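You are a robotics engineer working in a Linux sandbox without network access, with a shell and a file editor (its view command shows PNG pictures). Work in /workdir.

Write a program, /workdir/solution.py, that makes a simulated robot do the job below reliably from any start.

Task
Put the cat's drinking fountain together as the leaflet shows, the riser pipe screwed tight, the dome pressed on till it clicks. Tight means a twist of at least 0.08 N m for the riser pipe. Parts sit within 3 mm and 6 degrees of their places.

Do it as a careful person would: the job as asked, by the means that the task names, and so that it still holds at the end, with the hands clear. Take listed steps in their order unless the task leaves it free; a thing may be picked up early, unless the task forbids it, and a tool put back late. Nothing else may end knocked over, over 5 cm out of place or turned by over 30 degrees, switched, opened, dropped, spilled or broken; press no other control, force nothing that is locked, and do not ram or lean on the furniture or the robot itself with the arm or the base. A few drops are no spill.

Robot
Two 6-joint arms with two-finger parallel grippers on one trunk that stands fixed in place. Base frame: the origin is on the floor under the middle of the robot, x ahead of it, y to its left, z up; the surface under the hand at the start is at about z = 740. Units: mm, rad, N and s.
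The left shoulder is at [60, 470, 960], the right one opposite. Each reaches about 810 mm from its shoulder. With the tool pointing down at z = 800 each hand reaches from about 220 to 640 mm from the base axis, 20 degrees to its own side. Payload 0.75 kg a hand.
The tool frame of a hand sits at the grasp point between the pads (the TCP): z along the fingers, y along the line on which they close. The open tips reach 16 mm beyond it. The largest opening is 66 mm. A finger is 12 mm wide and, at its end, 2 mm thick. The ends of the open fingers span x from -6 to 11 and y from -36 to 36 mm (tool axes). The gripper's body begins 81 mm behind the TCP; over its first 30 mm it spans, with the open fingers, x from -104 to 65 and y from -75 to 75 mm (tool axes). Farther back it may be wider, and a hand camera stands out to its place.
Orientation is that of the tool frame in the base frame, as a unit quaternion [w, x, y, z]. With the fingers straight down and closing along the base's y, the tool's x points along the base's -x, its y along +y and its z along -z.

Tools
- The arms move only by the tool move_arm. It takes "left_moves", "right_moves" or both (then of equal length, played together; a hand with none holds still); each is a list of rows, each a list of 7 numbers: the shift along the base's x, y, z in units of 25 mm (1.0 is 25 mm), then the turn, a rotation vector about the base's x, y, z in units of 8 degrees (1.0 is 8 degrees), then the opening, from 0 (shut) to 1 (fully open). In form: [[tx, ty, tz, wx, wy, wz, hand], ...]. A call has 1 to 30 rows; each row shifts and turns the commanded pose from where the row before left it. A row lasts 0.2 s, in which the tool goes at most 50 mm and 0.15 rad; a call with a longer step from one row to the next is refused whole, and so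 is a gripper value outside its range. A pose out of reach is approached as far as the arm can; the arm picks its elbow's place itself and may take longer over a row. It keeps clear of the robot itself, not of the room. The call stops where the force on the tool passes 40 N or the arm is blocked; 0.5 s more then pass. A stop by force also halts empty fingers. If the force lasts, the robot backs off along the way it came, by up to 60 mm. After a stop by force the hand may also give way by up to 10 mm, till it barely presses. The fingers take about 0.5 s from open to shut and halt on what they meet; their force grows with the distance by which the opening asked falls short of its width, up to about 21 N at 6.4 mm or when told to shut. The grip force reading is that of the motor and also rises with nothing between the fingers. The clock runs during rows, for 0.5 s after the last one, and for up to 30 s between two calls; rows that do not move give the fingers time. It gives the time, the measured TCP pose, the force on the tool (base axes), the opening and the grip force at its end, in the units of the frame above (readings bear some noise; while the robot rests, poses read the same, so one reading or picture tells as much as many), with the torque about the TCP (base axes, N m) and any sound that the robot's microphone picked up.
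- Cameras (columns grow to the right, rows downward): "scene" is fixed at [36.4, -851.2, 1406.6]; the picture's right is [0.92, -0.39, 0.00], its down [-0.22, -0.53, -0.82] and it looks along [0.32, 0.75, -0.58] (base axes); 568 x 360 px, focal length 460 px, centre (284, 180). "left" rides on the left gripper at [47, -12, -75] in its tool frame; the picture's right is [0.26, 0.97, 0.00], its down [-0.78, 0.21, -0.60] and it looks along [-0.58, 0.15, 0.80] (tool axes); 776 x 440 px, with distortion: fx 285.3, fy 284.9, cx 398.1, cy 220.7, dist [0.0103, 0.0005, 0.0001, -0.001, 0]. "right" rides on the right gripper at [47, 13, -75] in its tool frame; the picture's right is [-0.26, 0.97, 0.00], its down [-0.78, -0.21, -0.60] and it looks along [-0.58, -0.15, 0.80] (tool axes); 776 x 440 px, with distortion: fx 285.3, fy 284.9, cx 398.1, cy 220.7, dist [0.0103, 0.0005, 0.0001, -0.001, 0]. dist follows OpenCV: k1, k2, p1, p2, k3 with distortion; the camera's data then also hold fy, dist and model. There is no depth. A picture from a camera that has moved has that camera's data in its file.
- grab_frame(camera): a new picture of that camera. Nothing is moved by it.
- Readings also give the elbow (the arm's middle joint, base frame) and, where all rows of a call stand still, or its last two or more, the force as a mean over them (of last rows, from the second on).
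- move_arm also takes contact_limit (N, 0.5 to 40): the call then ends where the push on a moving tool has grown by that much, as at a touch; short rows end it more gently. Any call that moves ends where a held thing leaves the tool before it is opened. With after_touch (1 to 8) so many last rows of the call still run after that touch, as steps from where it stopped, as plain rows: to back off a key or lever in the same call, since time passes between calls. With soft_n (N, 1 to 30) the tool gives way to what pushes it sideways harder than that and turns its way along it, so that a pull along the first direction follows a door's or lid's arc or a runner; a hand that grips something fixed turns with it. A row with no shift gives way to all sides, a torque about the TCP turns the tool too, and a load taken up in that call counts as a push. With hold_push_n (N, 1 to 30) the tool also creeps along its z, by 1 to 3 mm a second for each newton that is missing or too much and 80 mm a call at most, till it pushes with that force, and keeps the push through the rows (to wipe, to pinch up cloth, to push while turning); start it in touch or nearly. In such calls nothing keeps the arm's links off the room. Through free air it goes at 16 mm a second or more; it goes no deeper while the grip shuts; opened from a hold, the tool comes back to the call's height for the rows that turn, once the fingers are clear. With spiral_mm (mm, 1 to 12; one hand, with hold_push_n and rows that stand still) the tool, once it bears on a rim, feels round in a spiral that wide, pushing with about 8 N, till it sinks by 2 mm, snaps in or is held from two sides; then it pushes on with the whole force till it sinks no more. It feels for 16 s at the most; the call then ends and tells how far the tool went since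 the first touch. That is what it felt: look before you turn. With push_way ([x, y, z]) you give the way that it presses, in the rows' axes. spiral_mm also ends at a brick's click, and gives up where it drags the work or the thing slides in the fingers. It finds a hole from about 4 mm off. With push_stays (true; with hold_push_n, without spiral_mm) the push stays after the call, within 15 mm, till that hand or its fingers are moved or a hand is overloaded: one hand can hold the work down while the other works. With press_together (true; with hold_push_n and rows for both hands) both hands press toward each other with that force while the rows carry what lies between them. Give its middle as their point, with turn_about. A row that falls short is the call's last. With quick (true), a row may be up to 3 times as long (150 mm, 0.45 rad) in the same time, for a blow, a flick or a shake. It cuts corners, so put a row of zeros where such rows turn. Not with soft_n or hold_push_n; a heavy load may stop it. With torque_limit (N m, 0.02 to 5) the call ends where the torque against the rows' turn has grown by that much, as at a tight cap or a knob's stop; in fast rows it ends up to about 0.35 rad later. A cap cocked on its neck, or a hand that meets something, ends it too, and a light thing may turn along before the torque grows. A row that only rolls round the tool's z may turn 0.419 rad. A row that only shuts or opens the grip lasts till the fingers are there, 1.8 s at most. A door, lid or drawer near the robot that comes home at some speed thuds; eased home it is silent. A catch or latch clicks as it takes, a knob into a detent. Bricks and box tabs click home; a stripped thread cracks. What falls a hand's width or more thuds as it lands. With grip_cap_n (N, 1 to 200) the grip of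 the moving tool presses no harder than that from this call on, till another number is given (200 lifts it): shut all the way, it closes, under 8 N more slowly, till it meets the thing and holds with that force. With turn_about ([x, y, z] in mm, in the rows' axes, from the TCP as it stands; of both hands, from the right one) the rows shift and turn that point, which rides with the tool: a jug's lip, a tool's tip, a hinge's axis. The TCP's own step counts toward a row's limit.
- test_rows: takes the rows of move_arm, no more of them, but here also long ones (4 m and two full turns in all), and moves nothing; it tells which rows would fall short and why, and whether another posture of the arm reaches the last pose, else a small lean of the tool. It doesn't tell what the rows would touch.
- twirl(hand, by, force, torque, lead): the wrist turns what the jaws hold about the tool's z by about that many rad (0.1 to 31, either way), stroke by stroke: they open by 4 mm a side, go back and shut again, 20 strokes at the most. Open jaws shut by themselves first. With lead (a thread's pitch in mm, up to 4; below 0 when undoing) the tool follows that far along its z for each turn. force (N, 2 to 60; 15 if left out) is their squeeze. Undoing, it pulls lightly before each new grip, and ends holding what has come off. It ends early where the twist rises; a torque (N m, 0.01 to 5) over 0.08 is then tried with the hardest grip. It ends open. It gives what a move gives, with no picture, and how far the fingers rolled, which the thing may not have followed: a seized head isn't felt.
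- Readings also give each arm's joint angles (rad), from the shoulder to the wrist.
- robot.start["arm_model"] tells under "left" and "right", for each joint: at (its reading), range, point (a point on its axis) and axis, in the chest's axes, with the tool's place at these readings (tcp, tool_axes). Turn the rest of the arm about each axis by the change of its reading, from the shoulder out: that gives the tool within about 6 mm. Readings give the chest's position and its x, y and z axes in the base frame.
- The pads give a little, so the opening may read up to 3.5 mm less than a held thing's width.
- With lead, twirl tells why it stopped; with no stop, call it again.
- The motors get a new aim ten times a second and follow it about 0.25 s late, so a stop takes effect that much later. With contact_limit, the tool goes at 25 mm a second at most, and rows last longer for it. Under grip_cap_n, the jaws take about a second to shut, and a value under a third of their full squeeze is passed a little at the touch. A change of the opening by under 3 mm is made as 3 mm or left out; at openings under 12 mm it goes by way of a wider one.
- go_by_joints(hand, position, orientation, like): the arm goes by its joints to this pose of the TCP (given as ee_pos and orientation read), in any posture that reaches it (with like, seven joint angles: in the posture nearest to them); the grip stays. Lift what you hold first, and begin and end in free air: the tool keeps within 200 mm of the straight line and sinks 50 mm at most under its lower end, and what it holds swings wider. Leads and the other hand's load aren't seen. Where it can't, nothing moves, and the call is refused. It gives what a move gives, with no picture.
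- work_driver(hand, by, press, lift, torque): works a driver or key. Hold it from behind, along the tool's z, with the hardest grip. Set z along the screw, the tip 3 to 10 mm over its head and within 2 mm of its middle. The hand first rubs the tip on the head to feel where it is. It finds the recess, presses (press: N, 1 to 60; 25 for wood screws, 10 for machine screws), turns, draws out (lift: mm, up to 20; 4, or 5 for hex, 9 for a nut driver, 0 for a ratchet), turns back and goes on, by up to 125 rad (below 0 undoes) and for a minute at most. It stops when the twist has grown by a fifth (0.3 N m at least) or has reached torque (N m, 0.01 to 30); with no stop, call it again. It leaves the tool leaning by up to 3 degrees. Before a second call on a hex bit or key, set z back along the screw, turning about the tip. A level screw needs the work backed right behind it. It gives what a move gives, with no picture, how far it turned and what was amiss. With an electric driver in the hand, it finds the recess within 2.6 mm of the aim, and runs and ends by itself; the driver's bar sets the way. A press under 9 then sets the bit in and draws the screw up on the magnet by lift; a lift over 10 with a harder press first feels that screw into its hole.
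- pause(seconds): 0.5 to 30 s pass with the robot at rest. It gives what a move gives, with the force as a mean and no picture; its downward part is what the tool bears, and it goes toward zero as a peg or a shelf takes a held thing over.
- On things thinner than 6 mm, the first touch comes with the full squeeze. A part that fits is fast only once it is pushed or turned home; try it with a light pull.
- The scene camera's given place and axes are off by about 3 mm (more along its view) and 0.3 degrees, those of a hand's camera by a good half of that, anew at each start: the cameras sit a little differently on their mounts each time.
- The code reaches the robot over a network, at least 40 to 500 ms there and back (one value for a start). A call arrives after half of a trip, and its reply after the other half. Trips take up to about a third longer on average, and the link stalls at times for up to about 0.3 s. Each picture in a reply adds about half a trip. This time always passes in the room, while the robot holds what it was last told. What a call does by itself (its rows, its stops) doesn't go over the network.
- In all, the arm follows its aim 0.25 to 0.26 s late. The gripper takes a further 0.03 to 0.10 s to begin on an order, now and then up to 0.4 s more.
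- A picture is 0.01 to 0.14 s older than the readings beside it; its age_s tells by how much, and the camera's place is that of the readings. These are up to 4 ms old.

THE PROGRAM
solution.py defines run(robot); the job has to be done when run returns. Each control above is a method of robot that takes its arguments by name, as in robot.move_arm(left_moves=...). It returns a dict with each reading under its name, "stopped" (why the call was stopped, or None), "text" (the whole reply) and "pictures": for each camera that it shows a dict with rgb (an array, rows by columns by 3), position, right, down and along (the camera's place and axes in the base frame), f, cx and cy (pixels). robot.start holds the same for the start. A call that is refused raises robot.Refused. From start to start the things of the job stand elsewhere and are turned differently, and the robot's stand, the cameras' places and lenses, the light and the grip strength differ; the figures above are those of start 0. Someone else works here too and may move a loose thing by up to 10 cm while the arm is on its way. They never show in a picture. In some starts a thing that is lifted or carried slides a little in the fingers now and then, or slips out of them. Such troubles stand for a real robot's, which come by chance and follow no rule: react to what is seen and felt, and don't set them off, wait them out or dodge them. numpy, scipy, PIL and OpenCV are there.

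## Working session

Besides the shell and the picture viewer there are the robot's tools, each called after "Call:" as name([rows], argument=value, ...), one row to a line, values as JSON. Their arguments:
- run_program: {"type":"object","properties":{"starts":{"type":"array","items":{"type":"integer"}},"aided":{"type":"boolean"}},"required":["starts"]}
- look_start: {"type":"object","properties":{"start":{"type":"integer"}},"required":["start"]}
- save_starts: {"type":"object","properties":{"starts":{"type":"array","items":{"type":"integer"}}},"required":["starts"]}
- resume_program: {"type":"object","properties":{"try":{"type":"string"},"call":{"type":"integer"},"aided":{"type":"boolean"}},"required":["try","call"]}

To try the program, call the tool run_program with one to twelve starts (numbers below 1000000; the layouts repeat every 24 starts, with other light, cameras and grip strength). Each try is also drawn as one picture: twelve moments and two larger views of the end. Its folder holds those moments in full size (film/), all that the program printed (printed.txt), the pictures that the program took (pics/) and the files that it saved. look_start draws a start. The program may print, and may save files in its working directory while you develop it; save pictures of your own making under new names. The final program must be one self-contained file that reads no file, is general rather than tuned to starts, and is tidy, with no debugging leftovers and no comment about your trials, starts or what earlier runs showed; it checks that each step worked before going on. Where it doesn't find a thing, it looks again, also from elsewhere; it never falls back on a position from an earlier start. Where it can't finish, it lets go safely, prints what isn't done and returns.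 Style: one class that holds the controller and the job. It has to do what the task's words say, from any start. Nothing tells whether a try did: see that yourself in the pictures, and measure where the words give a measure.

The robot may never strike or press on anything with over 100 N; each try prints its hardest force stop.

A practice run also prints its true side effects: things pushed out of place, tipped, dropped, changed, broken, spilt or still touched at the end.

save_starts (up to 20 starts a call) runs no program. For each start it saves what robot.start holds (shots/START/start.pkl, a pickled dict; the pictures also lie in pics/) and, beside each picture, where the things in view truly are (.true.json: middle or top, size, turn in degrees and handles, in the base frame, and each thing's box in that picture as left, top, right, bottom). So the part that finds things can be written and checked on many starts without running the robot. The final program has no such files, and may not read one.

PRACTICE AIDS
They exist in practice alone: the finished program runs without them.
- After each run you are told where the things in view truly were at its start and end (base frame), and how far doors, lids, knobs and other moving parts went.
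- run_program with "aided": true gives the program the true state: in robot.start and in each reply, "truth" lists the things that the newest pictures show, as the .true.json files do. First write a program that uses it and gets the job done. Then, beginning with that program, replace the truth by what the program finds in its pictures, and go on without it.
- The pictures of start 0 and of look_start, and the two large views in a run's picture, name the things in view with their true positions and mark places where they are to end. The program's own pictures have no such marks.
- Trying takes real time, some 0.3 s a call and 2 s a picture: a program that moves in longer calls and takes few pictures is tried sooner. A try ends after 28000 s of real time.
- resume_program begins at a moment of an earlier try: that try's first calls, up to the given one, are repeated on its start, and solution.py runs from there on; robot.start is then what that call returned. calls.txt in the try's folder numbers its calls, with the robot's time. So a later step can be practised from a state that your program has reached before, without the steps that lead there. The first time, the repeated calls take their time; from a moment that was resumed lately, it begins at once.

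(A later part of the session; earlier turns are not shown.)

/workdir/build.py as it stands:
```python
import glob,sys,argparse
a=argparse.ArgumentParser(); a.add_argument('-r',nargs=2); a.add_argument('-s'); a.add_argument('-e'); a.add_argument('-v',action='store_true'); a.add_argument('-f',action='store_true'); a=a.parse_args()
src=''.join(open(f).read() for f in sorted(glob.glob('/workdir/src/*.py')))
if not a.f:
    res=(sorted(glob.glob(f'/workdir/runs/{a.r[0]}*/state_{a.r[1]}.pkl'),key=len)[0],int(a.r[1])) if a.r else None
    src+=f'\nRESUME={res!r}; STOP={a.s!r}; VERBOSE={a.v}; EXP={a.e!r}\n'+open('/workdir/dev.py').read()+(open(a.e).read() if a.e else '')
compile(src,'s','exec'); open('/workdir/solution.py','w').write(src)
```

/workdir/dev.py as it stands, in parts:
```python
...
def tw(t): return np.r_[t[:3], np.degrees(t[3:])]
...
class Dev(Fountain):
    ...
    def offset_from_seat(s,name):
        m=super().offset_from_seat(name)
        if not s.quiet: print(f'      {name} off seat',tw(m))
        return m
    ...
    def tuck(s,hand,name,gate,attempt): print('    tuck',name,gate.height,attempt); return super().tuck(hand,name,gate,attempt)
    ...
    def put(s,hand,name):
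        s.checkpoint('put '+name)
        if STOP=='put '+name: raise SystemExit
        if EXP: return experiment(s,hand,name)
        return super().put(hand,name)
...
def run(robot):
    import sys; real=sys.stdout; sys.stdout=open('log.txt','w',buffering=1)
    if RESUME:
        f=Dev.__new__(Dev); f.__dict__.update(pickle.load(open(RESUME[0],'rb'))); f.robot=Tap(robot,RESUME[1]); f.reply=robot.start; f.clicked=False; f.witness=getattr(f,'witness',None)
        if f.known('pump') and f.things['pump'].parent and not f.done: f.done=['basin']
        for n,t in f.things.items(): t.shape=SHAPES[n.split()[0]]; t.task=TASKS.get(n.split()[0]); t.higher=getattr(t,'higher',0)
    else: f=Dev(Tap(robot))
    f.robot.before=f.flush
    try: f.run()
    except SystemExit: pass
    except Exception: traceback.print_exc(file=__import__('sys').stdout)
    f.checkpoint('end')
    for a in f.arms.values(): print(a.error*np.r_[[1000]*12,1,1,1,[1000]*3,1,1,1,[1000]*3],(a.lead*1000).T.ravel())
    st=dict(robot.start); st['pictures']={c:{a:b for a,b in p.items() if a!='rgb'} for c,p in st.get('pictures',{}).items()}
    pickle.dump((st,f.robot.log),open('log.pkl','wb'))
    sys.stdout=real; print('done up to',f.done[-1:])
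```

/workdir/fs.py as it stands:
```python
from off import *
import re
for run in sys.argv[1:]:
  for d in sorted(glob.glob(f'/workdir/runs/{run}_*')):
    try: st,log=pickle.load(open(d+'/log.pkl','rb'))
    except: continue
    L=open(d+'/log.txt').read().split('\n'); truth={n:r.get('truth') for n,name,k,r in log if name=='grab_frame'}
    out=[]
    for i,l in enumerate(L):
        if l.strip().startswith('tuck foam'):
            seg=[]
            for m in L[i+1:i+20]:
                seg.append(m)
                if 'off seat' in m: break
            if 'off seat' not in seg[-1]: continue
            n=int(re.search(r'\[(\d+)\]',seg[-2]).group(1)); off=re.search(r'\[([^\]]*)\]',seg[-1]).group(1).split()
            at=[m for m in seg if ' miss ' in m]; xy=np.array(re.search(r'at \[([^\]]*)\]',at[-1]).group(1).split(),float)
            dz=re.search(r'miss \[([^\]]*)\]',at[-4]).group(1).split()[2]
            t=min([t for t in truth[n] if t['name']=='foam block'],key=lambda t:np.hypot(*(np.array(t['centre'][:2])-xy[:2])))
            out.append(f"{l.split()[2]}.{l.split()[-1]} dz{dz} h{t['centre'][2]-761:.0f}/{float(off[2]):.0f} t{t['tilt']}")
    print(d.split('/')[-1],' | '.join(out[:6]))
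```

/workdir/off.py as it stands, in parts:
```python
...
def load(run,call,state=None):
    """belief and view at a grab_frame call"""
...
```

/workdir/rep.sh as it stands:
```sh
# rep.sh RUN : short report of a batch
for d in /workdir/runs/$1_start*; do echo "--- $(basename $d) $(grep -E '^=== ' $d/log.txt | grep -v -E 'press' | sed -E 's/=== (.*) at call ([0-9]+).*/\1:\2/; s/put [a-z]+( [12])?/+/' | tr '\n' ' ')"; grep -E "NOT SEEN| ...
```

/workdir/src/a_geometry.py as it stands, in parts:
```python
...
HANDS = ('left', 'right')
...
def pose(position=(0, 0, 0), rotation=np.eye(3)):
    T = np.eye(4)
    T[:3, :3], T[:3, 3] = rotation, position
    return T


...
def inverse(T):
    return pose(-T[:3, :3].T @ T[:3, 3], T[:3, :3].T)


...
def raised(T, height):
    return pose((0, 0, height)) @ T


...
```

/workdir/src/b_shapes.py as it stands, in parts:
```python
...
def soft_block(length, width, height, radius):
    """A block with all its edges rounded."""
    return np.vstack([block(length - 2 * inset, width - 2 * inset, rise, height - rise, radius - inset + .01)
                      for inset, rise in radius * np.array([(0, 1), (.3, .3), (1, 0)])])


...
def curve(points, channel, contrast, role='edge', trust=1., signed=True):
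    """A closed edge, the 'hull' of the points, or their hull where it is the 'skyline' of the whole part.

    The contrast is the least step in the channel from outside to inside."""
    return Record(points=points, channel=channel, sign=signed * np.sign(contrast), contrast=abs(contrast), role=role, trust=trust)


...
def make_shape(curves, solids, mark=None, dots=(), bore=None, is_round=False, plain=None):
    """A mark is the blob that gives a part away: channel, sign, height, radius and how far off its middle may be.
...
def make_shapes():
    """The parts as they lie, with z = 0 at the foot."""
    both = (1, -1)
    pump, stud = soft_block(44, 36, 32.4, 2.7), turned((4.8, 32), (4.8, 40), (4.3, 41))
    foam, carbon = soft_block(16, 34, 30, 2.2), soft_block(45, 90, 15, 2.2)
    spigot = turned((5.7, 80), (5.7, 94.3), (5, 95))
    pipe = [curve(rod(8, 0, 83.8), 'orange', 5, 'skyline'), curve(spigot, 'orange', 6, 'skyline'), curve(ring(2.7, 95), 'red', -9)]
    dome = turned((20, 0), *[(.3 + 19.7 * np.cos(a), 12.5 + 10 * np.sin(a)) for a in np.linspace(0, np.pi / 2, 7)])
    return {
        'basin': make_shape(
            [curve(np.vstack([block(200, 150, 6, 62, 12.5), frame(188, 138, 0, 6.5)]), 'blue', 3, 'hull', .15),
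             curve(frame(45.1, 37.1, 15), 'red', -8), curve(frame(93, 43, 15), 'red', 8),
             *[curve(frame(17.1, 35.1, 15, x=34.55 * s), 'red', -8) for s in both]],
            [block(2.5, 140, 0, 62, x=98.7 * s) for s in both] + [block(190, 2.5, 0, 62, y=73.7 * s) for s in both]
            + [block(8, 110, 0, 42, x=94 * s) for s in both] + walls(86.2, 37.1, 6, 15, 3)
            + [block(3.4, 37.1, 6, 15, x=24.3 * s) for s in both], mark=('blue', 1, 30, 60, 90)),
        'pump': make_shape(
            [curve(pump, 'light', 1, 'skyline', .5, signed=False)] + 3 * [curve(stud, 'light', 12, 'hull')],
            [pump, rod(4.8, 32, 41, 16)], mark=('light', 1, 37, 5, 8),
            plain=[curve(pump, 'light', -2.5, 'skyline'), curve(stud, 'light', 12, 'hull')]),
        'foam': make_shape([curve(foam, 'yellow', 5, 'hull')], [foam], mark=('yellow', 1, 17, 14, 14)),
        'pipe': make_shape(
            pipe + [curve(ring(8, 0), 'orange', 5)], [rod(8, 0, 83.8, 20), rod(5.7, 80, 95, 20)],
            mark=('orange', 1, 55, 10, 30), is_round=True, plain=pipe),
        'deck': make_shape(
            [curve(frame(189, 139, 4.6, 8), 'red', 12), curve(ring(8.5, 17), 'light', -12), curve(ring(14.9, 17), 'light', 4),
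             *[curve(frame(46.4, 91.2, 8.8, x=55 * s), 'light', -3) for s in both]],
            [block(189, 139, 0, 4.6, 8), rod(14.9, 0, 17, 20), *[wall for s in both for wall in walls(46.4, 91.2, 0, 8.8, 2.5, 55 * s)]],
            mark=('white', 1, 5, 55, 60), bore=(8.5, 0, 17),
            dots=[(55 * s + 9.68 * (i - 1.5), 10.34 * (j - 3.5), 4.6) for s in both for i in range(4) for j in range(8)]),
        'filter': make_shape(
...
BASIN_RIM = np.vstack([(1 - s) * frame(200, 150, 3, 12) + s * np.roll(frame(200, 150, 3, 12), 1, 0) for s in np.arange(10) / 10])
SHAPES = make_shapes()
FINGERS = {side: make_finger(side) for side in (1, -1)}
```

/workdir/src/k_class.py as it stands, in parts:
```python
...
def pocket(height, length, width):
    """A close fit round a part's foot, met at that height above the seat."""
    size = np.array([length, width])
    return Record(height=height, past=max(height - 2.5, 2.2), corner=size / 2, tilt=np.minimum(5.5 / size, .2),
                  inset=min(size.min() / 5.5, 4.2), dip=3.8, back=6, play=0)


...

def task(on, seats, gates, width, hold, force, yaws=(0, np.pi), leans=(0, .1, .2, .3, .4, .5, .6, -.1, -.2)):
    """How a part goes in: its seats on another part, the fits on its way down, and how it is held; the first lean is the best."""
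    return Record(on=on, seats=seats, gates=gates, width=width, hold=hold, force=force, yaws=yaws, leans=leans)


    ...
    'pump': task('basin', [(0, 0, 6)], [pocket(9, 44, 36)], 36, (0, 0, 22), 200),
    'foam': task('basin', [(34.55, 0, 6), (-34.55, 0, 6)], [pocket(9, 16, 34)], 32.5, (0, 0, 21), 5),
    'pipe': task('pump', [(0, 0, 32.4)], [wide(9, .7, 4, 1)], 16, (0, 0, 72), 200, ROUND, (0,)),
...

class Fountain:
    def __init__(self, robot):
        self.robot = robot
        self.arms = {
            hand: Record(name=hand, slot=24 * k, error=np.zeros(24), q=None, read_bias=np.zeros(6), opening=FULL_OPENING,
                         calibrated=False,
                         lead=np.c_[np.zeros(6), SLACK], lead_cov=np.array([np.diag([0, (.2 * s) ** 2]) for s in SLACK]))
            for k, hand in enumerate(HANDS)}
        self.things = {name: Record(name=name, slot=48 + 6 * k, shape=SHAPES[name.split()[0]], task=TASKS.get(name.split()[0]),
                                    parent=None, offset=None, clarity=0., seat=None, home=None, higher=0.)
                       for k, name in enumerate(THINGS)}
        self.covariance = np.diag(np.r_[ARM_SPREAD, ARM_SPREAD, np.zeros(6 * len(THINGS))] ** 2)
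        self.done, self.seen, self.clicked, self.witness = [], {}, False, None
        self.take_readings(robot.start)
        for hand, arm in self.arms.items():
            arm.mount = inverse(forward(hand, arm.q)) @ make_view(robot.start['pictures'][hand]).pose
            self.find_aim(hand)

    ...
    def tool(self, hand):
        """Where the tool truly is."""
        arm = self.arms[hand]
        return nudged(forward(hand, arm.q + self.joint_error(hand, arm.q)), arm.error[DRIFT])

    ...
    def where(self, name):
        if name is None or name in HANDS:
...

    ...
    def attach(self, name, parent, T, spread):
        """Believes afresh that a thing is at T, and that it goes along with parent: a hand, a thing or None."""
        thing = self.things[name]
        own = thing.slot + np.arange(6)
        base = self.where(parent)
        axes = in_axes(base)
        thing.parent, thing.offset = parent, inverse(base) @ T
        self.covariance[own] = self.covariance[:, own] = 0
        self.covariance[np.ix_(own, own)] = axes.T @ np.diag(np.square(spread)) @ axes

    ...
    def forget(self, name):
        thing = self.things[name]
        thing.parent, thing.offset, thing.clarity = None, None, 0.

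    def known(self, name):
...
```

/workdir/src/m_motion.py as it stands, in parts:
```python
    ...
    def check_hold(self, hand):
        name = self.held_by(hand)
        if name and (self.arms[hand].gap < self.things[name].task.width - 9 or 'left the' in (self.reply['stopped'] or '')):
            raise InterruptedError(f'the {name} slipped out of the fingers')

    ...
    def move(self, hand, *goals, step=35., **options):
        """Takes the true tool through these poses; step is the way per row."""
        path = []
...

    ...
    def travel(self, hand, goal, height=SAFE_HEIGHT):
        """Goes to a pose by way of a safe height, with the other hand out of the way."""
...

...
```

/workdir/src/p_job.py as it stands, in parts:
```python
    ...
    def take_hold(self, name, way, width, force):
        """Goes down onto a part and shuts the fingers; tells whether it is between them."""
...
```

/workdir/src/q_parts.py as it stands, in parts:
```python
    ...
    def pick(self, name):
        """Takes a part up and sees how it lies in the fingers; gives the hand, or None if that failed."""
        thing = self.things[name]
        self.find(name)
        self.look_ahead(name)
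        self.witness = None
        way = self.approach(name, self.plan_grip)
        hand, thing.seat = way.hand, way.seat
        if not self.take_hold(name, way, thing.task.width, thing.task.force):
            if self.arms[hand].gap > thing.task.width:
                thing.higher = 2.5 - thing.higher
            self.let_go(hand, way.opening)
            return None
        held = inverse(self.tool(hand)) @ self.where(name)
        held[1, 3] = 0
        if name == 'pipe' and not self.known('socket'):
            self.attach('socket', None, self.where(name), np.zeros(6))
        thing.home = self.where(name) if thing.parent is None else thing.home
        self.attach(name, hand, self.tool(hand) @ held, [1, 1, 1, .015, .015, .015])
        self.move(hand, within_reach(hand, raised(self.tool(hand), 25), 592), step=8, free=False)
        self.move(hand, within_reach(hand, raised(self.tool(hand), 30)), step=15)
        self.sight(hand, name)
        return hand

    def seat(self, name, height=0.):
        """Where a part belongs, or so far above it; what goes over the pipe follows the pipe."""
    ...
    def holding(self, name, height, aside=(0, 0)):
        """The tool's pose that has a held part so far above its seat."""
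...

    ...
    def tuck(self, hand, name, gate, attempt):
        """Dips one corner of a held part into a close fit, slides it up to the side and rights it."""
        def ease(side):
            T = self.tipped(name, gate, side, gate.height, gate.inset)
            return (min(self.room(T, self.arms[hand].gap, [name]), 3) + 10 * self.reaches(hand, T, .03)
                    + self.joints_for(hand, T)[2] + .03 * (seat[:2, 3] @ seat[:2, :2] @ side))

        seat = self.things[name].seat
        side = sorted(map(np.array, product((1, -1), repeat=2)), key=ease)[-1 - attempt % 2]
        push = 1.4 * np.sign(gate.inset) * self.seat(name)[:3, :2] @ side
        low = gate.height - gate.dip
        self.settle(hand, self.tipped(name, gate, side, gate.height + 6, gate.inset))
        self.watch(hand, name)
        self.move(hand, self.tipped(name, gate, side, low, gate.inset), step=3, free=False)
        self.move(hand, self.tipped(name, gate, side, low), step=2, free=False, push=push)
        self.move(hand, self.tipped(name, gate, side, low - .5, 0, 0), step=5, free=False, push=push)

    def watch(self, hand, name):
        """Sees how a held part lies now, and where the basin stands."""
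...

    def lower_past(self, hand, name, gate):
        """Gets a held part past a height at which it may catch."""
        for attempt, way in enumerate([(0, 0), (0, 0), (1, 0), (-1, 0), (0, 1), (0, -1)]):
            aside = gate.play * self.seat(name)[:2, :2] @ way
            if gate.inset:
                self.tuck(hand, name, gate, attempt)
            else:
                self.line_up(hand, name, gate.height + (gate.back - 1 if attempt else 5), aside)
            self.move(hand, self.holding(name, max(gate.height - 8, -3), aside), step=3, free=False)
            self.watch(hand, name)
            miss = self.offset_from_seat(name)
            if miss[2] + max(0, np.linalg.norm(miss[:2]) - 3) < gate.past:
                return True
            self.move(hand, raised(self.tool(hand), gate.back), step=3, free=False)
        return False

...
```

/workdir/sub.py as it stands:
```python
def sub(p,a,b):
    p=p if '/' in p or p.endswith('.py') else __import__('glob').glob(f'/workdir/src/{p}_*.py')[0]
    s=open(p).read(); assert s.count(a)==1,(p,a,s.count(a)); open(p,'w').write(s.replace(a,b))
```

```bash
cd /workdir; export OMP_NUM_THREADS=1; python - <<'E'
from sub import sub
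sub('b',"""    foam, carbon = soft_block(16, 34, 30, 2.2), soft_block(45, 90, 15, 2.2)
""","""    foam, squeezed, carbon = soft_block(16, 34, 30, 2.2), soft_block(16, 28, 30, 2.2), soft_block(45, 90, 15, 2.2)
""")
sub('b',"""        'pipe': make_shape(
""","""        'held foam': make_shape([curve(squeezed, 'yellow', 5, 'hull')], [squeezed]),
        'pipe': make_shape(
""")
sub('b',"""SHAPES = make_shapes()
""","""SHAPES = make_shapes()
""")
sub('k','''    return Record(height=height, past=max(height - 2.5, 2.2), corner=size / 2, tilt=np.minimum(5.5 / size, .2),
                  inset=min(size.min() / 5.5, 4.2), dip=3.8, back=6, play=0)
''','''    return Record(height=height, past=max(height - 3.5, 2.2), corner=size / 2, tilt=np.minimum(5.5 / np.maximum(size, 1), .3),
                  inset=3.2 + (length > 20), dip=3.8, back=6, play=0)
''')
sub('k','''    """A close fit round a part's foot, met at that height above the seat."""
''','''    """A close fit round a part's foot, met at that height above the seat; a size of 0 says that there is play that way."""
''')
sub('k',"def task(on, seats, gates, width, hold, force, yaws=(0, np.pi), leans=(0, .1, .2, .3, .4, .5, .6, -.1, -.2)):","def task(on, seats, gates, width, hold, force, yaws=(0, np.pi), leans=(0, .1, .2, .3, .4, .5, .6, -.1, -.2), give=0):")
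sub('k',"force=force, yaws=yaws, leans=leans)","force=force, yaws=yaws, leans=leans, give=give)")
sub('k',"[pocket(9, 16, 34)], 32.5, (0, 0, 21), 5),","[pocket(9, 16, 0)], 32.5, (0, 0, 21), 12, give=4.5),")
sub('k',"""        thing.parent, thing.offset = parent, inverse(base) @ T
""","""        thing.parent, thing.offset, thing.shape = parent, inverse(base) @ T, shape_of(name, parent in HANDS)
""")
sub('k',"""        thing.parent, thing.offset, thing.clarity = None, None, 0.
""","""        thing.parent, thing.offset, thing.shape, thing.clarity = None, None, shape_of(name), 0.
""")
sub('k',"shape=SHAPES[name.split()[0]], task","shape=shape_of(name), task")
sub('k','''class Fountain:
''','''def shape_of(name, held=False):
    kind = name.split()[0]
    return held and SHAPES.get('held ' + kind) or SHAPES[kind]


class Fountain:
''')
sub('m',"self.arms[hand].gap < self.things[name].task.width - 9 or","self.arms[hand].gap < .6 * self.things[name].task.width or")
sub('q',"self.take_hold(name, way, thing.task.width, thing.task.force)","self.take_hold(name, way, thing.task.width - thing.task.give, thing.task.force)")
sub('q',"side = sorted(map(np.array, product((1, -1), repeat=2)), key=ease)[-1 - attempt % 2]","side = sorted(np.sign(gate.corner) * list(product((1, -1), repeat=2)), key=ease)[-1 - attempt % 2]")
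sub('q',"self.holding(name, max(gate.height - 8, -3), aside), step=3","self.holding(name, max(gate.past - 6, -3), aside), step=3")
sub('dev.py',"t.shape=SHAPES[n.split()[0]]","t.shape=shape_of(n,t.parent in HANDS)")
sub('off.py',"t.shape=SHAPES[n.split()[0]]","t.shape=shape_of(n,t.parent in HANDS)")
E
cat > e1.py <<'E'
def experiment(s,hand,name):
    if 'foam' not in name: return Fountain.put(s,hand,name)
    th=s.things[name]; gate=th.task.gates[0]; seat=th.seat.copy()
    s.travel(hand, s.holding(name, gate.height + 20)); s.watch(hand,name); s.quiet=True
    for dx in (-3,3,-2,2,-1,1):
        th.seat=pose((dx*np.sign(seat[0,3]),0,0))@seat
        s.tuck(hand,name,gate,0); s.move(hand, s.holding(name, max(gate.past - 6, -3)), step=3, free=False); th.seat=seat; s.watch(hand,name)
        m=s.offset_from_seat(name); P=s.where(name)[:2,3]
        t=min([t for t in s.robot.truth if t['name']=='foam block'],key=lambda t:np.hypot(*(np.array(t['centre'][:2])-P)))
        print('EXP',name,dx,'h',t['centre'][2]-761,'tilt',t['tilt'],'belief',tw(m),s.arms[hand].gap)
        s.move(hand, raised(s.tool(hand), 20), step=4, free=False); s.watch(hand,name)
    s.quiet=False
    return Fountain.put(s,hand,name)
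E
head -12 off.py; python build.py -s pipe -e e1.py
```

```text
"""offline helpers"""
import pickle,json,time,sys,glob
src=''.join(open(f).read() for f in sorted(glob.glob('/workdir/src/*.py')))
exec(compile(src,'main','exec'))
np.set_printoptions(precision=1,suppress=True,linewidth=200)
NAMES={'fountain basin':'basin','water pump':'pump','foam block':'foam','filter deck':'deck','carbon filter':'filter','drinking dish':'dish','spacer':'spacer','cascade saucer':'saucer','riser pipe':'pipe','bubbler dome':'dome','dish tray':'tray','filter tray':'tray'}
def draw(f,view,names=None,sc=1):
    im=cv2.resize(view.rgb.astype(np.uint8),None,fx=sc,fy=sc,interpolation=cv2.INTER_CUBIC); view.pose=f.camera(view.hand)
    items=[(f.things[n].shape,f.where(n),f.screens([n])) for n in names or f.things if f.known(n)]+[(s,T,[]) for s,T in f.fingers(view.hand)]
    for s,T,scr in items:
        P,n,m,w,_=find_edges(view,s,T,scr,2.5); uv=project(view,transform(inverse(view.pose)@T,P))
        for u,mm,ww in zip(uv,m,w): cv2.circle(im,tuple(np.round(((u+.5)*sc-.5)*8).astype(int)),7,(0,255,0) if ww>.2 and np.linalg.norm(u-mm)<1.2 else (255,0,0),-1,cv2.LINE_AA,3)
```

Call:
run_program(starts=[60,58,57,66], aided=true)

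```text
start 60: the program ran to its end; ended at 517 s after 249 calls; force stops 0; side effects: none; picture: runs/041_start60/film.png
truly, at the start (base frame, mm): fountain basin middle [590.0, -81.0, 771.0], turned -112.0 degrees; water pump middle [535.0, 124.0, 764.0], turned -82.0 degrees; foam block middle [404.0, 217.0, 755.0], turned -176.0 degrees; foam block middle [467.0, 107.0, 759.0], turned -84.0 degrees; filter deck middle [653.0, 207.0, 752.0], turned -90.0 degrees; carbon filter middle [502.0, 300.0, 751.0], turned -93.0 degrees; carbon filter middle [502.0, 223.0, 751.0], turned -87.0 degrees; drinking dish middle [650.0, -373.0, 757.0], turned -90.0 degrees; spacer middle [533.0, -403.0, 755.0], turned -90.0 degrees; cascade saucer middle [498.0, -301.0, 753.0], turned -90.0 degrees; riser pipe middle [473.0, -395.0, 791.0], turned -90.0 degrees; bubbler dome middle [495.0, -465.0, 755.0], turned -90.0 degrees; filter tray middle [585.0, 207.0, 745.0], turned -90.0 degrees; dish tray middle [585.0, -373.0, 749.0], turned -90.0 degrees
truly, at the end (base frame, mm): fountain basin middle [321.0, -4.0, 771.0], turned -113.0 degrees; water pump middle [320.0, -3.0, 766.0], turned -113.0 degrees; foam block middle [308.0, -36.0, 761.0], turned 67.0 degrees; foam block middle [334.0, 27.0, 761.0], turned -113.0 degrees; filter deck middle [653.0, 207.0, 752.0], turned -90.0 degrees; carbon filter middle [502.0, 300.0, 751.0], turned -93.0 degrees; carbon filter middle [502.0, 223.0, 751.0], turned -87.0 degrees; drinking dish middle [650.0, -373.0, 757.0], turned -90.0 degrees; spacer middle [533.0, -403.0, 755.0], turned -90.0 degrees; cascade saucer middle [498.0, -301.0, 753.0], turned -90.0 degrees; riser pipe middle [473.0, -395.0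, 791.0], turned -90.0 degrees; bubbler dome middle [495.0, -465.0, 755.0], turned -90.0 degrees; filter tray middle [585.0, 207.0, 745.0], turned -90.0 degrees; dish tray middle [585.0, -373.0, 749.0], turned -90.0 degrees
done up to ['foam 2']

start 58: the program ran to its end; ended at 660 s after 361 calls; force stops 1, the hardest at 40 N; side effects: none; picture: runs/041_start58/film.png
truly, at the start (base frame, mm): fountain basin middle [559.0, -69.0, 771.0], turned 107.0 degrees; water pump middle [485.0, 124.0, 764.0], turned -82.0 degrees; foam block middle [280.0, 159.0, 755.0], turned 71.0 degrees; foam block middle [417.0, 107.0, 759.0], turned -84.0 degrees; filter deck middle [603.0, 207.0, 752.0], turned -90.0 degrees; carbon filter middle [452.0, 300.0, 751.0], turned -93.0 degrees; carbon filter middle [452.0, 223.0, 751.0], turned -87.0 degrees; drinking dish middle [600.0, -373.0, 757.0], turned -90.0 degrees; spacer middle [481.0, -391.0, 755.0], turned 57.0 degrees; cascade saucer middle [448.0, -301.0, 753.0], turned -90.0 degrees; riser pipe middle [423.0, -395.0, 791.0], turned -90.0 degrees; bubbler dome middle [445.0, -465.0, 755.0], turned -90.0 degrees; filter tray middle [535.0, 207.0, 745.0], turned -90.0 degrees; dish tray middle [535.0, -373.0, 749.0], turned -90.0 degrees
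truly, at the end (base frame, mm): fountain basin middle [320.0, -11.0, 771.0], turned 141.0 degrees; water pump middle [320.0, -11.0, 766.0], turned -39.0 degrees; foam block middle [294.0, 11.0, 761.0], turned -39.0 degrees; foam block middle [346.0, -33.0, 761.0], turned -39.0 degrees; filter deck middle [603.0, 207.0, 752.0], turned -90.0 degrees; carbon filter middle [452.0, 300.0, 751.0], turned -93.0 degrees; carbon filter middle [452.0, 223.0, 751.0], turned -87.0 degrees; drinking dish middle [600.0, -373.0, 757.0], turned -90.0 degrees; spacer middle [481.0, -391.0, 755.0], turned 57.0 degrees; cascade saucer middle [448.0, -301.0, 753.0], turned -90.0 degrees; riser pipe middle [423.0, -395.0, 791.0], turned -90.0 degrees; bubbler dome middle [445.0, -465.0, 755.0], turned -90.0 degrees; filter tray middle [535.0, 207.0, 745.0], turned -90.0 degrees; dish tray middle [535.0, -373.0, 749.0], turned -90.0 degrees
done up to ['foam 2']

start 57: the program ran to its end; ended at 594 s after 264 calls; force stops 0; side effects: none; picture: runs/041_start57/film.png
truly, at the start (base frame, mm): fountain basin middle [530.0, -67.0, 771.0], turned -88.0 degrees; water pump middle [485.0, 124.0, 764.0], turned -82.0 degrees; foam block middle [318.0, 170.0, 755.0], turned -120.0 degrees; foam block middle [417.0, 107.0, 759.0], turned -84.0 degrees; filter deck middle [603.0, 207.0, 752.0], turned -90.0 degrees; carbon filter middle [452.0, 300.0, 751.0], turned -93.0 degrees; carbon filter middle [472.0, 232.0, 751.0], turned -97.0 degrees; drinking dish middle [600.0, -373.0, 757.0], turned -90.0 degrees; spacer middle [472.0, -378.0, 755.0], turned 23.0 degrees; cascade saucer middle [448.0, -301.0, 753.0], turned -90.0 degrees; riser pipe middle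 [423.0, -395.0, 791.0], turned -90.0 degrees; bubbler dome middle [445.0, -465.0, 755.0], turned -90.0 degrees; filter tray middle [535.0, 207.0, 745.0], turned -90.0 degrees; dish tray middle [535.0, -373.0, 749.0], turned -90.0 degrees
truly, at the end (base frame, mm): fountain basin middle [297.0, 13.0, 771.0], turned -78.0 degrees; water pump middle [298.0, 13.0, 766.0], turned -78.0 degrees; foam block middle [290.0, 47.0, 761.0], turned 102.0 degrees; foam block middle [304.0, -20.0, 761.0], turned -78.0 degrees; filter deck middle [603.0, 207.0, 752.0], turned -90.0 degrees; carbon filter middle [452.0, 300.0, 751.0], turned -93.0 degrees; carbon filter middle [472.0, 232.0, 751.0], turned -97.0 degrees; drinking dish middle [600.0, -373.0, 757.0], turned -90.0 degrees; spacer middle [472.0, -378.0, 755.0], turned 23.0 degrees; cascade saucer middle [448.0, -301.0, 753.0], turned -90.0 degrees; riser pipe middle [423.0, -395.0, 791.0], turned -90.0 degrees; bubbler dome middle [445.0, -465.0, 755.0], turned -90.0 degrees; filter tray middle [535.0, 207.0, 745.0], turned -90.0 degrees; dish tray middle [535.0, -373.0, 749.0], turned -90.0 degrees
done up to ['foam 2']

start 66: the program ran to its end; ended at 533 s after 246 calls; force stops 0; side effects: none; picture: runs/041_start66/film.png
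truly, at the start (base frame, mm): fountain basin middle [535.0, 17.0, 771.0], turned 83.0 degrees; water pump middle [485.0, 224.0, 764.0], turned -82.0 degrees; foam block middle [362.0, 320.0, 755.0], turned 97.0 degrees; foam block middle [417.0, 207.0, 759.0], turned -84.0 degrees; filter deck middle [603.0, 307.0, 752.0], turned -90.0 degrees; carbon filter middle [452.0, 400.0, 751.0], turned -93.0 degrees; carbon filter middle [452.0, 323.0, 751.0], turned -87.0 degrees; drinking dish middle [600.0, -273.0, 757.0], turned -90.0 degrees; spacer middle [483.0, -303.0, 755.0], turned -90.0 degrees; cascade saucer middle [448.0, -201.0, 753.0], turned -90.0 degrees; riser pipe middle [423.0, -295.0, 791.0], turned -90.0 degrees; bubbler dome middle [445.0, -365.0, 755.0], turned -90.0 degrees; filter tray middle [535.0, 307.0, 745.0], turned -90.0 degrees; dish tray middle [535.0, -273.0, 749.0], turned -90.0 degrees
truly, at the end (base frame, mm): fountain basin middle [309.0, -1.0, 771.0], turned 84.0 degrees; water pump middle [309.0, 0.0, 766.0], turned -96.0 degrees; foam block middle [313.0, 33.0, 761.0], turned 84.0 degrees; foam block middle [305.0, -35.0, 761.0], turned -96.0 degrees; filter deck middle [603.0, 307.0, 752.0], turned -90.0 degrees; drinking dish middle [600.0, -273.0, 757.0], turned -90.0 degrees; spacer middle [483.0, -303.0, 755.0], turned -90.0 degrees; cascade saucer middle [448.0, -201.0, 753.0], turned -90.0 degrees; riser pipe middle [423.0, -295.0, 791.0], turned -90.0 degrees; bubbler dome middle [445.0, -365.0, 755.0], turned -90.0 degrees; dish tray middle [535.0, -273.0, 749.0], turned -90.0 degrees; filter tray middle [535.0, 307.0, 745.0], turned -90.0 degrees
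done up to ['foam 2']
```

```bash
cd /workdir; export OMP_NUM_THREADS=1; for d in runs/041*; do echo $d; grep -h "^EXP" $d/log.txt | cut -c1-110; done; python fs.py 041 | cut -c1-200; bash rep.sh 041 | cut -c1-200 | grep -v "NOT SEEN" 
```

```text
runs/041_start57
EXP foam 1 -3 h 1.0 tilt 1 belief [ 0.3  0.2  0.4 -0.5 -0.3 -0.2] 27.3
EXP foam 1 3 h 9.0 tilt 0 belief [ 2.  -5.3  9.8  0.  -0.2 -0.1] 27.4
EXP foam 1 -2 h 1.0 tilt 1 belief [ 1.3  0.2  1.2 -0.4 -0.3  0.1] 27.3
EXP foam 1 2 h 9.0 tilt 1 belief [ 2.5 -7.9  9.8 -0.7 -0.6 -0. ] 27.3
EXP foam 1 -1 h 0.0 tilt 1 belief [ 0.4 -0.7  0.5 -0.4 -0.   0. ] 27.3
EXP foam 1 1 h 2.0 tilt 0 belief [ 1.4 -1.3  1.9 -0.1 -0.2  0.1] 27.3
EXP foam 2 -3 h 0.0 tilt 0 belief [-2.7 -1.4 -0.4  0.1 -0.  -0. ] 27.6
EXP foam 2 3 h 1.0 tilt 2 belief [ 0.4 -0.7  1.6 -0.5 -0.5  0. ] 27.4
EXP foam 2 -2 h 10.0 tilt 1 belief [ 2.2 -3.7 10.4 -1.  -0.6  0.4] 27.4
EXP foam 2 2 h 0.0 tilt 1 belief [ 0.5  0.4  1.5 -0.3 -0.7 -0.3] 27.4
EXP foam 2 -1 h 10.0 tilt 1 belief [ 2.4 -2.6 11.1 -0.8 -0.6 -0. ] 27.4
EXP foam 2 1 h 0.0 tilt 1 belief [ 1.6 -0.1  2.1 -0.4 -0.4  0.1] 27.4
runs/041_start58
EXP foam 1 -3 h 0.0 tilt 2 belief [-1.7 -1.1  1.6 -1.2 -0.4  0. ] 27.1
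EXP foam 1 3 h 9.0 tilt 0 belief [ 1.7 -3.6 10.6 -0.2  0.1  0.1] 27.4
EXP foam 1 -2 h 0.0 tilt 2 belief [-1.4 -1.5  1.1 -1.1 -0.5 -0.1] 27.1
EXP foam 1 2 h 0.0 tilt 0 belief [ 0.  -1.5  0.7 -0.4  0.2 -0.2] 27.1
EXP foam 1 -1 h 1.0 tilt 1 belief [-0.  -0.7  1.6 -0.9 -0.5  0. ] 27.1
EXP foam 1 1 h 0.0 tilt 1 belief [-0.6 -1.5  0.3 -0.7 -0.1 -0.1] 27.1
EXP foam 2 -3 h 10.0 tilt 0 belief [ 3.5 -4.4 11.8 -1.2 -1.   0.1] 27.4
EXP foam 2 3 h 0.0 tilt 0 belief [-1.   0.1  1.2 -0.5 -0.3  0.2] 27.1
EXP foam 2 -2 h 16.0 tilt 0 belief [ 1.1 -5.3 17.3  0.4  0.4  0.7] 27.1
EXP foam 2 2 h 19.0 tilt 4 belief [ -3.  -10.9  19.6  -3.2  -2.3   0.4] 27.1
EXP foam 2 -1 h 24.0 tilt 38 belief [-7.2 -8.3 16.9 -1.1 -0.2 -0.9] 27.1
EXP foam 2 1 h 17.0 tilt 38 belief [-5.1 -4.1 11.8 -3.7 -4.1 -0.3] 27.1
EXP foam 2 -3 h 0.0 tilt 1 belief [ 0.5 -0.3 -0.   0.4  0.  -0.2] 27.1
EXP foam 2 3 h 1.0 tilt 1 belief [-0.8  0.7  1.1 -0.2 -0.3 -0.1] 27.1
EXP foam 2 -2 h 1.0 tilt 1 belief [-0.6 -0.8  0.5  0.3  0.1 -0.2] 27.1
EXP foam 2 2 h 9.0 tilt 1 belief [ 0.3 -0.3  8.4 -0.4 -0.4  0.3] 27.4
EXP foam 2 -1 h 5.0 tilt 2 belief [-1.2 -1.4  3.8 -0.2  0.2 -0.1] 27.1
EXP foam 2 1 h 2.0 tilt 2 belief [-1.5 -0.1  0.8 -0.1 -0.2 -0.1] 27.1
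runs/041_start60
EXP foam 1 -3 h 10.0 tilt 2 belief [ 1.9 -1.4 10.4 -0.1  0.2  0.5] 27.6
EXP foam 1 3 h 0.0 tilt 2 belief [-1.2  2.   0.6 -0.1  0.6  0.2] 27.3
EXP foam 1 -2 h 0.0 tilt 2 belief [0.8 0.6 0.4 0.4 0.4 0.4] 27.3
EXP foam 1 2 h 0.0 tilt 2 belief [-0.5  1.6  0.3 -0.1  0.4  0. ] 27.3
EXP foam 1 -1 h 0.0 tilt 2 belief [ 0.7  0.6  0.4 -0.   0.3  0.4] 27.3
EXP foam 1 1 h 0.0 tilt 3 belief [-0.3  1.5  0.4 -0.2  0.3  0.5] 27.3
EXP foam 2 -3 h 1.0 tilt 2 belief [ 1.8 -1.1  1.7 -0.5 -0.1  0.3] 27.3
EXP foam 2 3 h 1.0 tilt 1 belief [ 2.9 -2.6  0.9 -0.2 -0.3  0.4] 27.3
EXP foam 2 -2 h 3.0 tilt 2 belief [ 1.6 -1.   3.8 -1.  -0.3  0.2] 27.3
EXP foam 2 2 h 1.0 tilt 1 belief [ 1.9 -1.2  1.7 -0.2 -0.   0.4] 27.3
EXP foam 2 -1 h 3.0 tilt 2 belief [ 1.2 -1.3  2.9 -0.6 -0.   0.5] 27.3
EXP foam 2 1 h 3.0 tilt 2 belief [ 1.5 -1.7  3.2 -0.2  0.1  0.5] 27.3
runs/041_start66
EXP foam 1 -3 h 0.0 tilt 0 belief [-0.8  0.2  0.3  0.7  0.3 -0.3] 27.1
EXP foam 1 3 h 1.0 tilt 2 belief [-1.2  1.2  0.4 -0.1  0.2 -0.3] 27.1
EXP foam 1 -2 h 0.0 tilt 2 belief [-0.1  0.6 -0.2  0.6  0.3 -0. ] 27.1
EXP foam 1 2 h 0.0 tilt 2 belief [-1.8  1.2 -0.2 -0.   0.3 -0.4] 27.1
EXP foam 1 -1 h 0.0 tilt 2 belief [ 0.1  0.2 -0.1  0.3  0.1 -0. ] 27.1
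EXP foam 1 1 h 0.0 tilt 2 belief [-0.8  0.8 -0.3 -0.1  0.2  0. ] 27.1
EXP foam 2 -3 h 1.0 tilt 1 belief [ 0.7 -0.5  1.7 -0.4 -0.1 -0.2] 27.1
EXP foam 2 3 h 0.0 tilt 1 belief [ 0.9 -1.7  0.2  0.3  0.3  0.2] 27.1
EXP foam 2 -2 h 0.0 tilt 2 belief [ 0.5 -0.9  0.2 -0.5  0.2 -0.1] 27.1
EXP foam 2 2 h 0.0 tilt 1 belief [ 1.1 -1.7 -0.4 -0.   0.3 -0. ] 27.1
EXP foam 2 -1 h 3.0 tilt 2 belief [ 0.6 -1.   2.  -0.3 -0.  -0.4] 27.1
EXP foam 2 1 h 1.0 tilt 2 belief [-1.  -1.  -0.1  0.1  0.5 -0.3] 27.1
041_start57 1.0 dz5.5 h8/9 t1 | 1.0 dz5.5 h8/9 t1 | 1.0 dz5.5 h8/9 t1 | 1.0 dz5.5 h8/9 t1 | 1.0 dz5.5 h8/9 t1 | 1.1 dz5.4 h8/9 t1
041_start58 1.0 dz2.3 h0/0 t2 | 1.0 dz2.3 h0/0 t2 | 1.0 dz2.3 h0/0 t2 | 1.0 dz2.3 h0/0 t2 | 2.0 dz8.2 h8/6 t37 | 2.0 dz8.2 h8/6 t37
041_start60 1.0 dz0.8 h0/0 t2 | 1.0 dz0.8 h0/0 t2 | 1.0 dz0.8 h0/0 t2 | 1.0 dz0.8 h0/0 t2 | 1.0 dz0.8 h0/0 t2 | 2.0 dz4.3 h1/1 t2
041_start66 1.0 dz-0.1 h0/-0 t2 | 1.0 dz-0.1 h0/-0 t2 | 1.0 dz-0.1 h0/-0 t2 | 1.0 dz-0.1 h0/-0 t2 | 1.0 dz-0.1 h0/-0 t2 | 2.0 dz3.8 h2/0 t3
--- 041_start57 basin:31 pump:59 +:72 foam 1:87 +:97 foam 2:183 +:193 pipe:264 end:264 
   [56] move_arm None ["left hand out of reach, approached as far as the arm can: row 1 (row 1: the arm can't take that pose from this posture; short by 0.0 mm and 0.052 
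--- 041_start58 basin:18 pump:42 +:55 foam 1:71 +:80 foam 2:152 +:161 +:291 pipe:361 end:361 
   [184] move_arm None ["left hand out of reach, approached as far as the arm can: row 7 (row 7: the arm would meet the robot's body; short by 17.0 mm and 0.017 rad)"]
   [193] move_arm None ["left hand out of reach, approached as far as the arm can: row 8 (row 8: the arm would meet the robot's body; short by 3.0 mm and 0.0 rad)"]
   [259] move_arm None ['left hand out of reach, approached as far as the arm can: row 5 (row 5: joint 2 at its end (1 is at the shoulder); short by 3.0 mm and 0.0 rad)']
   [259] left at [288.3   6.6 800.7] miss [ 1.4 -2.5 14.2 -1.4 -1.2  0.1] gap 26.9 F [-10.0, 22.0, 5.9] t 476.7 STOPPED
   [261] move_arm stopped in row 5 (left hand): the force on the tool passed its limit at 40 N (the readings are from after the stop); the commanded pose is now the measu
   [261] left at [293.9  -0.9 823.9] miss [ 10.4 -18.4  47.5  -6.7  -5.1  -0.3] gap 26.9 F [4.4, -7.8, -1.9] t 479.0 STOPPED
   [263] move_arm None ['left hand out of reach, approached as far as the arm can: row 8 (row 8: joint 2 at its end (1 is at the shoulder); short by 4.0 mm and 0.035 rad)
   [263] left at [268.1  42.9 795.2] miss [  7.6 -13.4  18.   -5.9  -6.9   0.2] gap 26.9 F [-11.9, 19.3, 6.0] t 487.3 STOPPED
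   [264] move_arm None ['left hand out of reach, approached as far as the arm can: row 3 (row 3: joint 2 at its end (1 is at the shoulder); short by 5.0 mm and 0.017 rad)
   [264] left at [271.4  36.3 808.7] miss [ 11.1 -20.6  36.6  -7.7  -7.6   0.4] gap 26.9 F [-15.8, 25.8, 7.5] t 488.5 STOPPED
   [267] move_arm None ['left hand out of reach, approached as far as the arm can: row 6 (row 6: joint 2 at its end (1 is at the shoulder); short by 7.0 mm and 0.017 rad)
   [267] left at [284.9  16.4 830.3] miss [ 1.4 -0.7 43.2 -2.7  0.7  0.5] gap 26.9 F [-9.5, 17.4, 7.7] t 492.4 STOPPED
   [269] move_arm None ['left hand out of reach, approached as far as the arm can: row 10 (row 10: joint 2 at its end (1 is at the shoulder); short by 4.0 mm and 0.0 rad)
   [269] left at [284.7  10.6 823. ] miss [ 2.4 -8.3 46.1 -4.2 -1.3 -0.3] gap 26.9 F [-11.5, 21.5, 7.0] t 495.3 STOPPED
   [270] move_arm None ['left hand out of reach, approached as far as the arm can: row 11 (row 11: joint 2 at its end (1 is at the shoulder); short by 3.0 mm and 0.0 rad)
   [270] left at [283.5   8.4 819.5] miss [ 2.1 -9.9 42.8 -4.3 -1.8 -0.3] gap 26.9 F [-5.3, 9.7, 6.4] t 498.1 STOPPED
   [271] move_arm None ['left hand out of reach, approached as far as the arm can: row 3 (row 3: joint 2 at its end (1 is at the shoulder); short by 9.0 mm and 0.052 rad)
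   [271] left at [284.1   5.4 840.9] miss [ 25.  -53.3  66.1 -16.3 -15.2  -0. ] gap 26.9 F [-10.1, 17.5, 7.9] t 499.3 STOPPED
   [272] move_arm None ['left hand out of reach, approached as far as the arm can: row 17 (row 17: joint 2 at its end (1 is at the shoulder); short by 3.0 mm and 0.017 ra
   [272] left at [269.1  31.8 814.1] miss [ 10.  -26.4  42.2  -9.   -7.8   0.6] gap 26.9 F [-13.7, 22.6, 7.3] t 503.3 STOPPED
--- 041_start60 basin:38 pump:53 +:65 foam 1:81 +:100 foam 2:170 +:179 pipe:249 end:249 
--- 041_start66 basin:44 pump:57 +:70 foam 1:85 +:95 foam 2:165 +:174 pipe:246 end:246 
```

```bash
cd /workdir; export OMP_NUM_THREADS=1; awk '/=== foam 2/,/=== pipe/' runs/041_start58/log.txt | grep -v truth | cut -c1-175 | sed -n '1,2p;12,34p'; python - <<'E'
import pickle,numpy as np
np.set_printoptions(precision=2,suppress=True,linewidth=200)
st,log=pickle.load(open('/workdir/runs/041_start58/log.pkl','rb'))
for n,name,k,r in log:
    if name=='move_arm' and (162<=n<=200 or 250<=n<=262): print(n,r['left_ee_pos'],r['left_joint angles'],r['left_contact_force'],len(k.get('left_moves',[])),'OOR' if 'out of reach' in r['text'] else '')
E
grep -n "JOINT_LOW\|JOINT_HIGH\|BASE_FRONT\|HAND_CORNERS\|BASE_TOP" src/[ab]*.py
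```

```text
=== foam 2 at call 152, t 275.6
   plan foam 2 left cost 23 lean 0.0 seat [-34.5   0.    6. ] 0.0 room 14.6 5.1
   [161] left saw foam 2:40/1.00 S 1 cam [-0. -0. -0. -0.  0. -0.]
=== put foam 2 at call 161, t 291.9
   [162] left at [285.9  16.3 805.7] miss [ 2.8  0.1  1.1 -0.5 -0.6  0. ] gap 27.1 F [1.2, -0.2, 1.6] t 298.6 
   [163] left saw basin:84/0.76 foam 2:40/0.97 pump:137/0.85 S 16 cam [-0.1  0.7 -0.2 -0.   0.   0. ]
    tuck foam 2 9 0
EXP foam 2 -3 h 10.0 tilt 0 belief [ 3.5 -4.4 11.8 -1.2 -1.   0.1] 27.4
    tuck foam 2 9 0
EXP foam 2 3 h 0.0 tilt 0 belief [-1.   0.1  1.2 -0.5 -0.3  0.2] 27.1
    tuck foam 2 9 0
   [184] move_arm None ["left hand out of reach, approached as far as the arm can: row 7 (row 7: the arm would meet the robot's body; short by 17.0 mm and 0.017 rad)"]
EXP foam 2 -2 h 16.0 tilt 0 belief [ 1.1 -5.3 17.3  0.4  0.4  0.7] 27.1
    tuck foam 2 9 0
   [193] move_arm None ["left hand out of reach, approached as far as the arm can: row 8 (row 8: the arm would meet the robot's body; short by 3.0 mm and 0.0 rad)"]
EXP foam 2 2 h 19.0 tilt 4 belief [ -3.  -10.9  19.6  -3.2  -2.3   0.4] 27.1
    tuck foam 2 9 0
   [206] NOT SEEN foam 2
EXP foam 2 -1 h 24.0 tilt 38 belief [-7.2 -8.3 16.9 -1.1 -0.2 -0.9] 27.1
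   [208] NOT SEEN foam 2
    tuck foam 2 9 0
   [210] NOT SEEN foam 2
EXP foam 2 1 h 17.0 tilt 38 belief [-5.1 -4.1 11.8 -3.7 -4.1 -0.3] 27.1
   [218] left at [281.9   6.8 814.4] miss [-3.7 -5.2 11.1 -1.  -0.5  0.1] gap 27.1 F [-0.5, -0.8, 1.2] t 404.8 
   [219] left saw basin:100/0.88 foam 2:39/0.95 pump:130/0.89 S 8 cam [ 0.3  0.   0.4 -0.1  0.  -0. ]
162 [285.3, 0.4, 806.8] [1.124, 0.716, 0.0, 1.347, 0.0, 1.005, -2.721] [1.2, -0.2, 1.6] 29 
164 [275.5, 1.2, 796.1] [1.196, 0.595, 0.0, 1.676, -0.286, 0.534, -2.431] [2.5, -6.2, -3.3] 11 
166 [274.7, 1.7, 789.4] [1.197, 0.606, 0.0, 1.686, -0.305, 0.51, -2.409] [-3.0, 8.3, 11.2] 7 
167 [274.1, 1.2, 789.1] [1.203, 0.606, 0.0, 1.691, -0.33, 0.503, -2.382] [-1.0, -0.3, 10.1] 5 
168 [285.4, -3.4, 790.7] [1.131, 0.733, 0.0, 1.377, -0.017, 0.922, -2.705] [-4.3, 7.8, 9.3] 13 
169 [286.2, -4.6, 789.8] [1.131, 0.733, 0.0, 1.379, -0.019, 0.911, -2.705] [-4.8, 8.3, 15.9] 8 
171 [286.8, -5.3, 808.6] [1.131, 0.703, 0.0, 1.365, -0.017, 0.955, -2.704] [0.2, -1.5, -3.5] 9 
173 [275.0, 2.3, 796.1] [1.204, 0.585, 0.0, 1.712, -0.367, 0.489, -2.356] [3.5, -6.3, -3.4] 11 
175 [273.5, 3.0, 788.1] [1.201, 0.602, 0.0, 1.707, -0.333, 0.483, -2.379] [-3.5, 7.0, 4.9] 7 
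176 [272.0, 4.7, 788.5] [1.204, 0.595, 0.0, 1.719, -0.34, 0.478, -2.374] [5.7, -10.1, -4.7] 6 
177 [282.5, 0.3, 784.8] [1.134, 0.728, 0.0, 1.41, -0.023, 0.89, -2.697] [-1.3, 3.9, 2.2] 13 
178 [282.1, -0.3, 780.0] [1.134, 0.738, 0.0, 1.41, -0.019, 0.88, -2.702] [-0.2, 2.2, 5.1] 6 
180 [282.5, -1.9, 799.7] [1.134, 0.703, 0.0, 1.4, -0.016, 0.92, -2.7] [1.0, 0.5, -4.9] 9 
182 [275.3, -0.3, 796.7] [1.203, 0.593, 0.0, 1.682, -0.328, 0.52, -2.395] [1.5, -5.8, -1.3] 11 
184 [272.7, -0.7, 796.9] [1.225, 0.571, 0.0, 1.765, -0.545, 0.4, -2.162] [0.0, 0.4, 7.5] 9 OOR
185 [272.8, 1.3, 797.0] [1.227, 0.569, 0.0, 1.768, -0.562, 0.412, -2.14] [2.0, -4.0, 6.0] 10 
186 [283.7, -4.1, 799.5] [1.159, 0.668, 0.0, 1.48, -0.108, 0.792, -2.609] [-4.3, 7.2, 2.2] 12 
187 [283.3, -6.2, 796.5] [1.161, 0.681, 0.0, 1.47, -0.106, 0.792, -2.608] [-3.0, 2.1, 5.1] 10 
189 [288.5, -11.7, 834.3] [1.159, 0.635, 0.0, 1.407, -0.106, 0.901, -2.606] [1.0, 0.0, -4.1] 9 
191 [279.6, -2.7, 818.4] [1.218, 0.536, 0.0, 1.738, -0.499, 0.461, -2.203] [3.2, -6.7, -1.9] 11 
193 [275.9, -2.3, 810.0] [1.223, 0.548, 0.0, 1.758, -0.541, 0.426, -2.164] [-2.9, 5.7, 14.3] 15 OOR
194 [267.7, -5.0, 807.8] [1.239, 0.545, 0.0, 1.782, -0.597, 0.384, -2.1] [1.6, -0.7, 8.8] 17 
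195 [275.6, -6.4, 800.6] [1.173, 0.653, 0.0, 1.508, -0.103, 0.759, -2.595] [-3.7, 6.9, 1.7] 14 
196 [277.5, -10.6, 799.2] [1.173, 0.661, 0.0, 1.501, -0.105, 0.742, -2.595] [-2.7, 3.5, 2.1] 11 
198 [279.7, -20.2, 838.5] [1.175, 0.602, 0.0, 1.466, -0.098, 0.799, -2.595] [0.1, -0.1, -3.7] 9 
200 [275.2, -8.4, 814.9] [1.215, 0.55, 0.0, 1.721, -0.412, 0.45, -2.299] [0.9, -1.1, 2.8] 12 
250 [285.5, -0.7, 781.7] [1.098, 0.909, 0.0, 1.066, 0.073, 1.304, -2.782] [-0.7, 0.9, -3.1] 4 
252 [286.5, -0.4, 773.6] [1.098, 0.922, 0.0, 1.07, 0.068, 1.283, -2.78] [-3.6, 4.7, 3.1] 6 
253 [283.7, 3.4, 772.3] [1.098, 0.909, 0.0, 1.1, 0.068, 1.272, -2.779] [4.7, -5.5, -3.4] 5 
254 [288.8, -3.2, 786.5] [1.059, 1.199, 0.0, 0.52, 0.166, 1.801, -2.796] [-16.7, 28.8, 7.7] 12 
255 [287.3, -1.1, 777.1] [1.058, 1.203, 0.0, 0.546, 0.171, 1.777, -2.798] [-15.2, 26.3, 9.1] 11 
257 [286.3, 2.7, 783.7] [1.058, 1.134, 0.0, 0.656, 0.164, 1.719, -2.801] [6.7, -12.6, -3.1] 6 
258 [285.6, 3.9, 780.6] [1.073, 1.166, 0.0, 0.607, 0.126, 1.761, -2.806] [-6.2, 12.9, 2.7] 5 
259 [287.8, -5.8, 796.2] [1.079, 1.197, 0.0, 0.485, 0.126, 1.831, -2.8] [-10.0, 22.0, 5.9] 5 OOR
261 [292.8, -13.6, 819.9] [1.073, 1.178, 0.0, 0.435, 0.138, 1.854, -2.801] [4.4, -7.8, -1.9] 11 OOR
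262 [279.4, 6.2, 784.7] [1.07, 1.204, 0.0, 0.531, 0.159, 1.848, -2.798] [-4.1, 4.7, 5.2] 27 
src/a_geometry.py:108:JOINT_LOW = np.array([-2.9, -1.7, .62, -1.5, .3, -2.9])
src/a_geometry.py:109:JOINT_HIGH = np.array([2.9, 1.15, 2.7, 1.5, 2.1, 2.9])
src/a_geometry.py:114:BASE_FRONT, BASE_TOP = 180., 835.
src/a_geometry.py:115:HAND_CORNERS = np.array([(x, y * side, z) for side in (1, -1) for x, y, z in (
```

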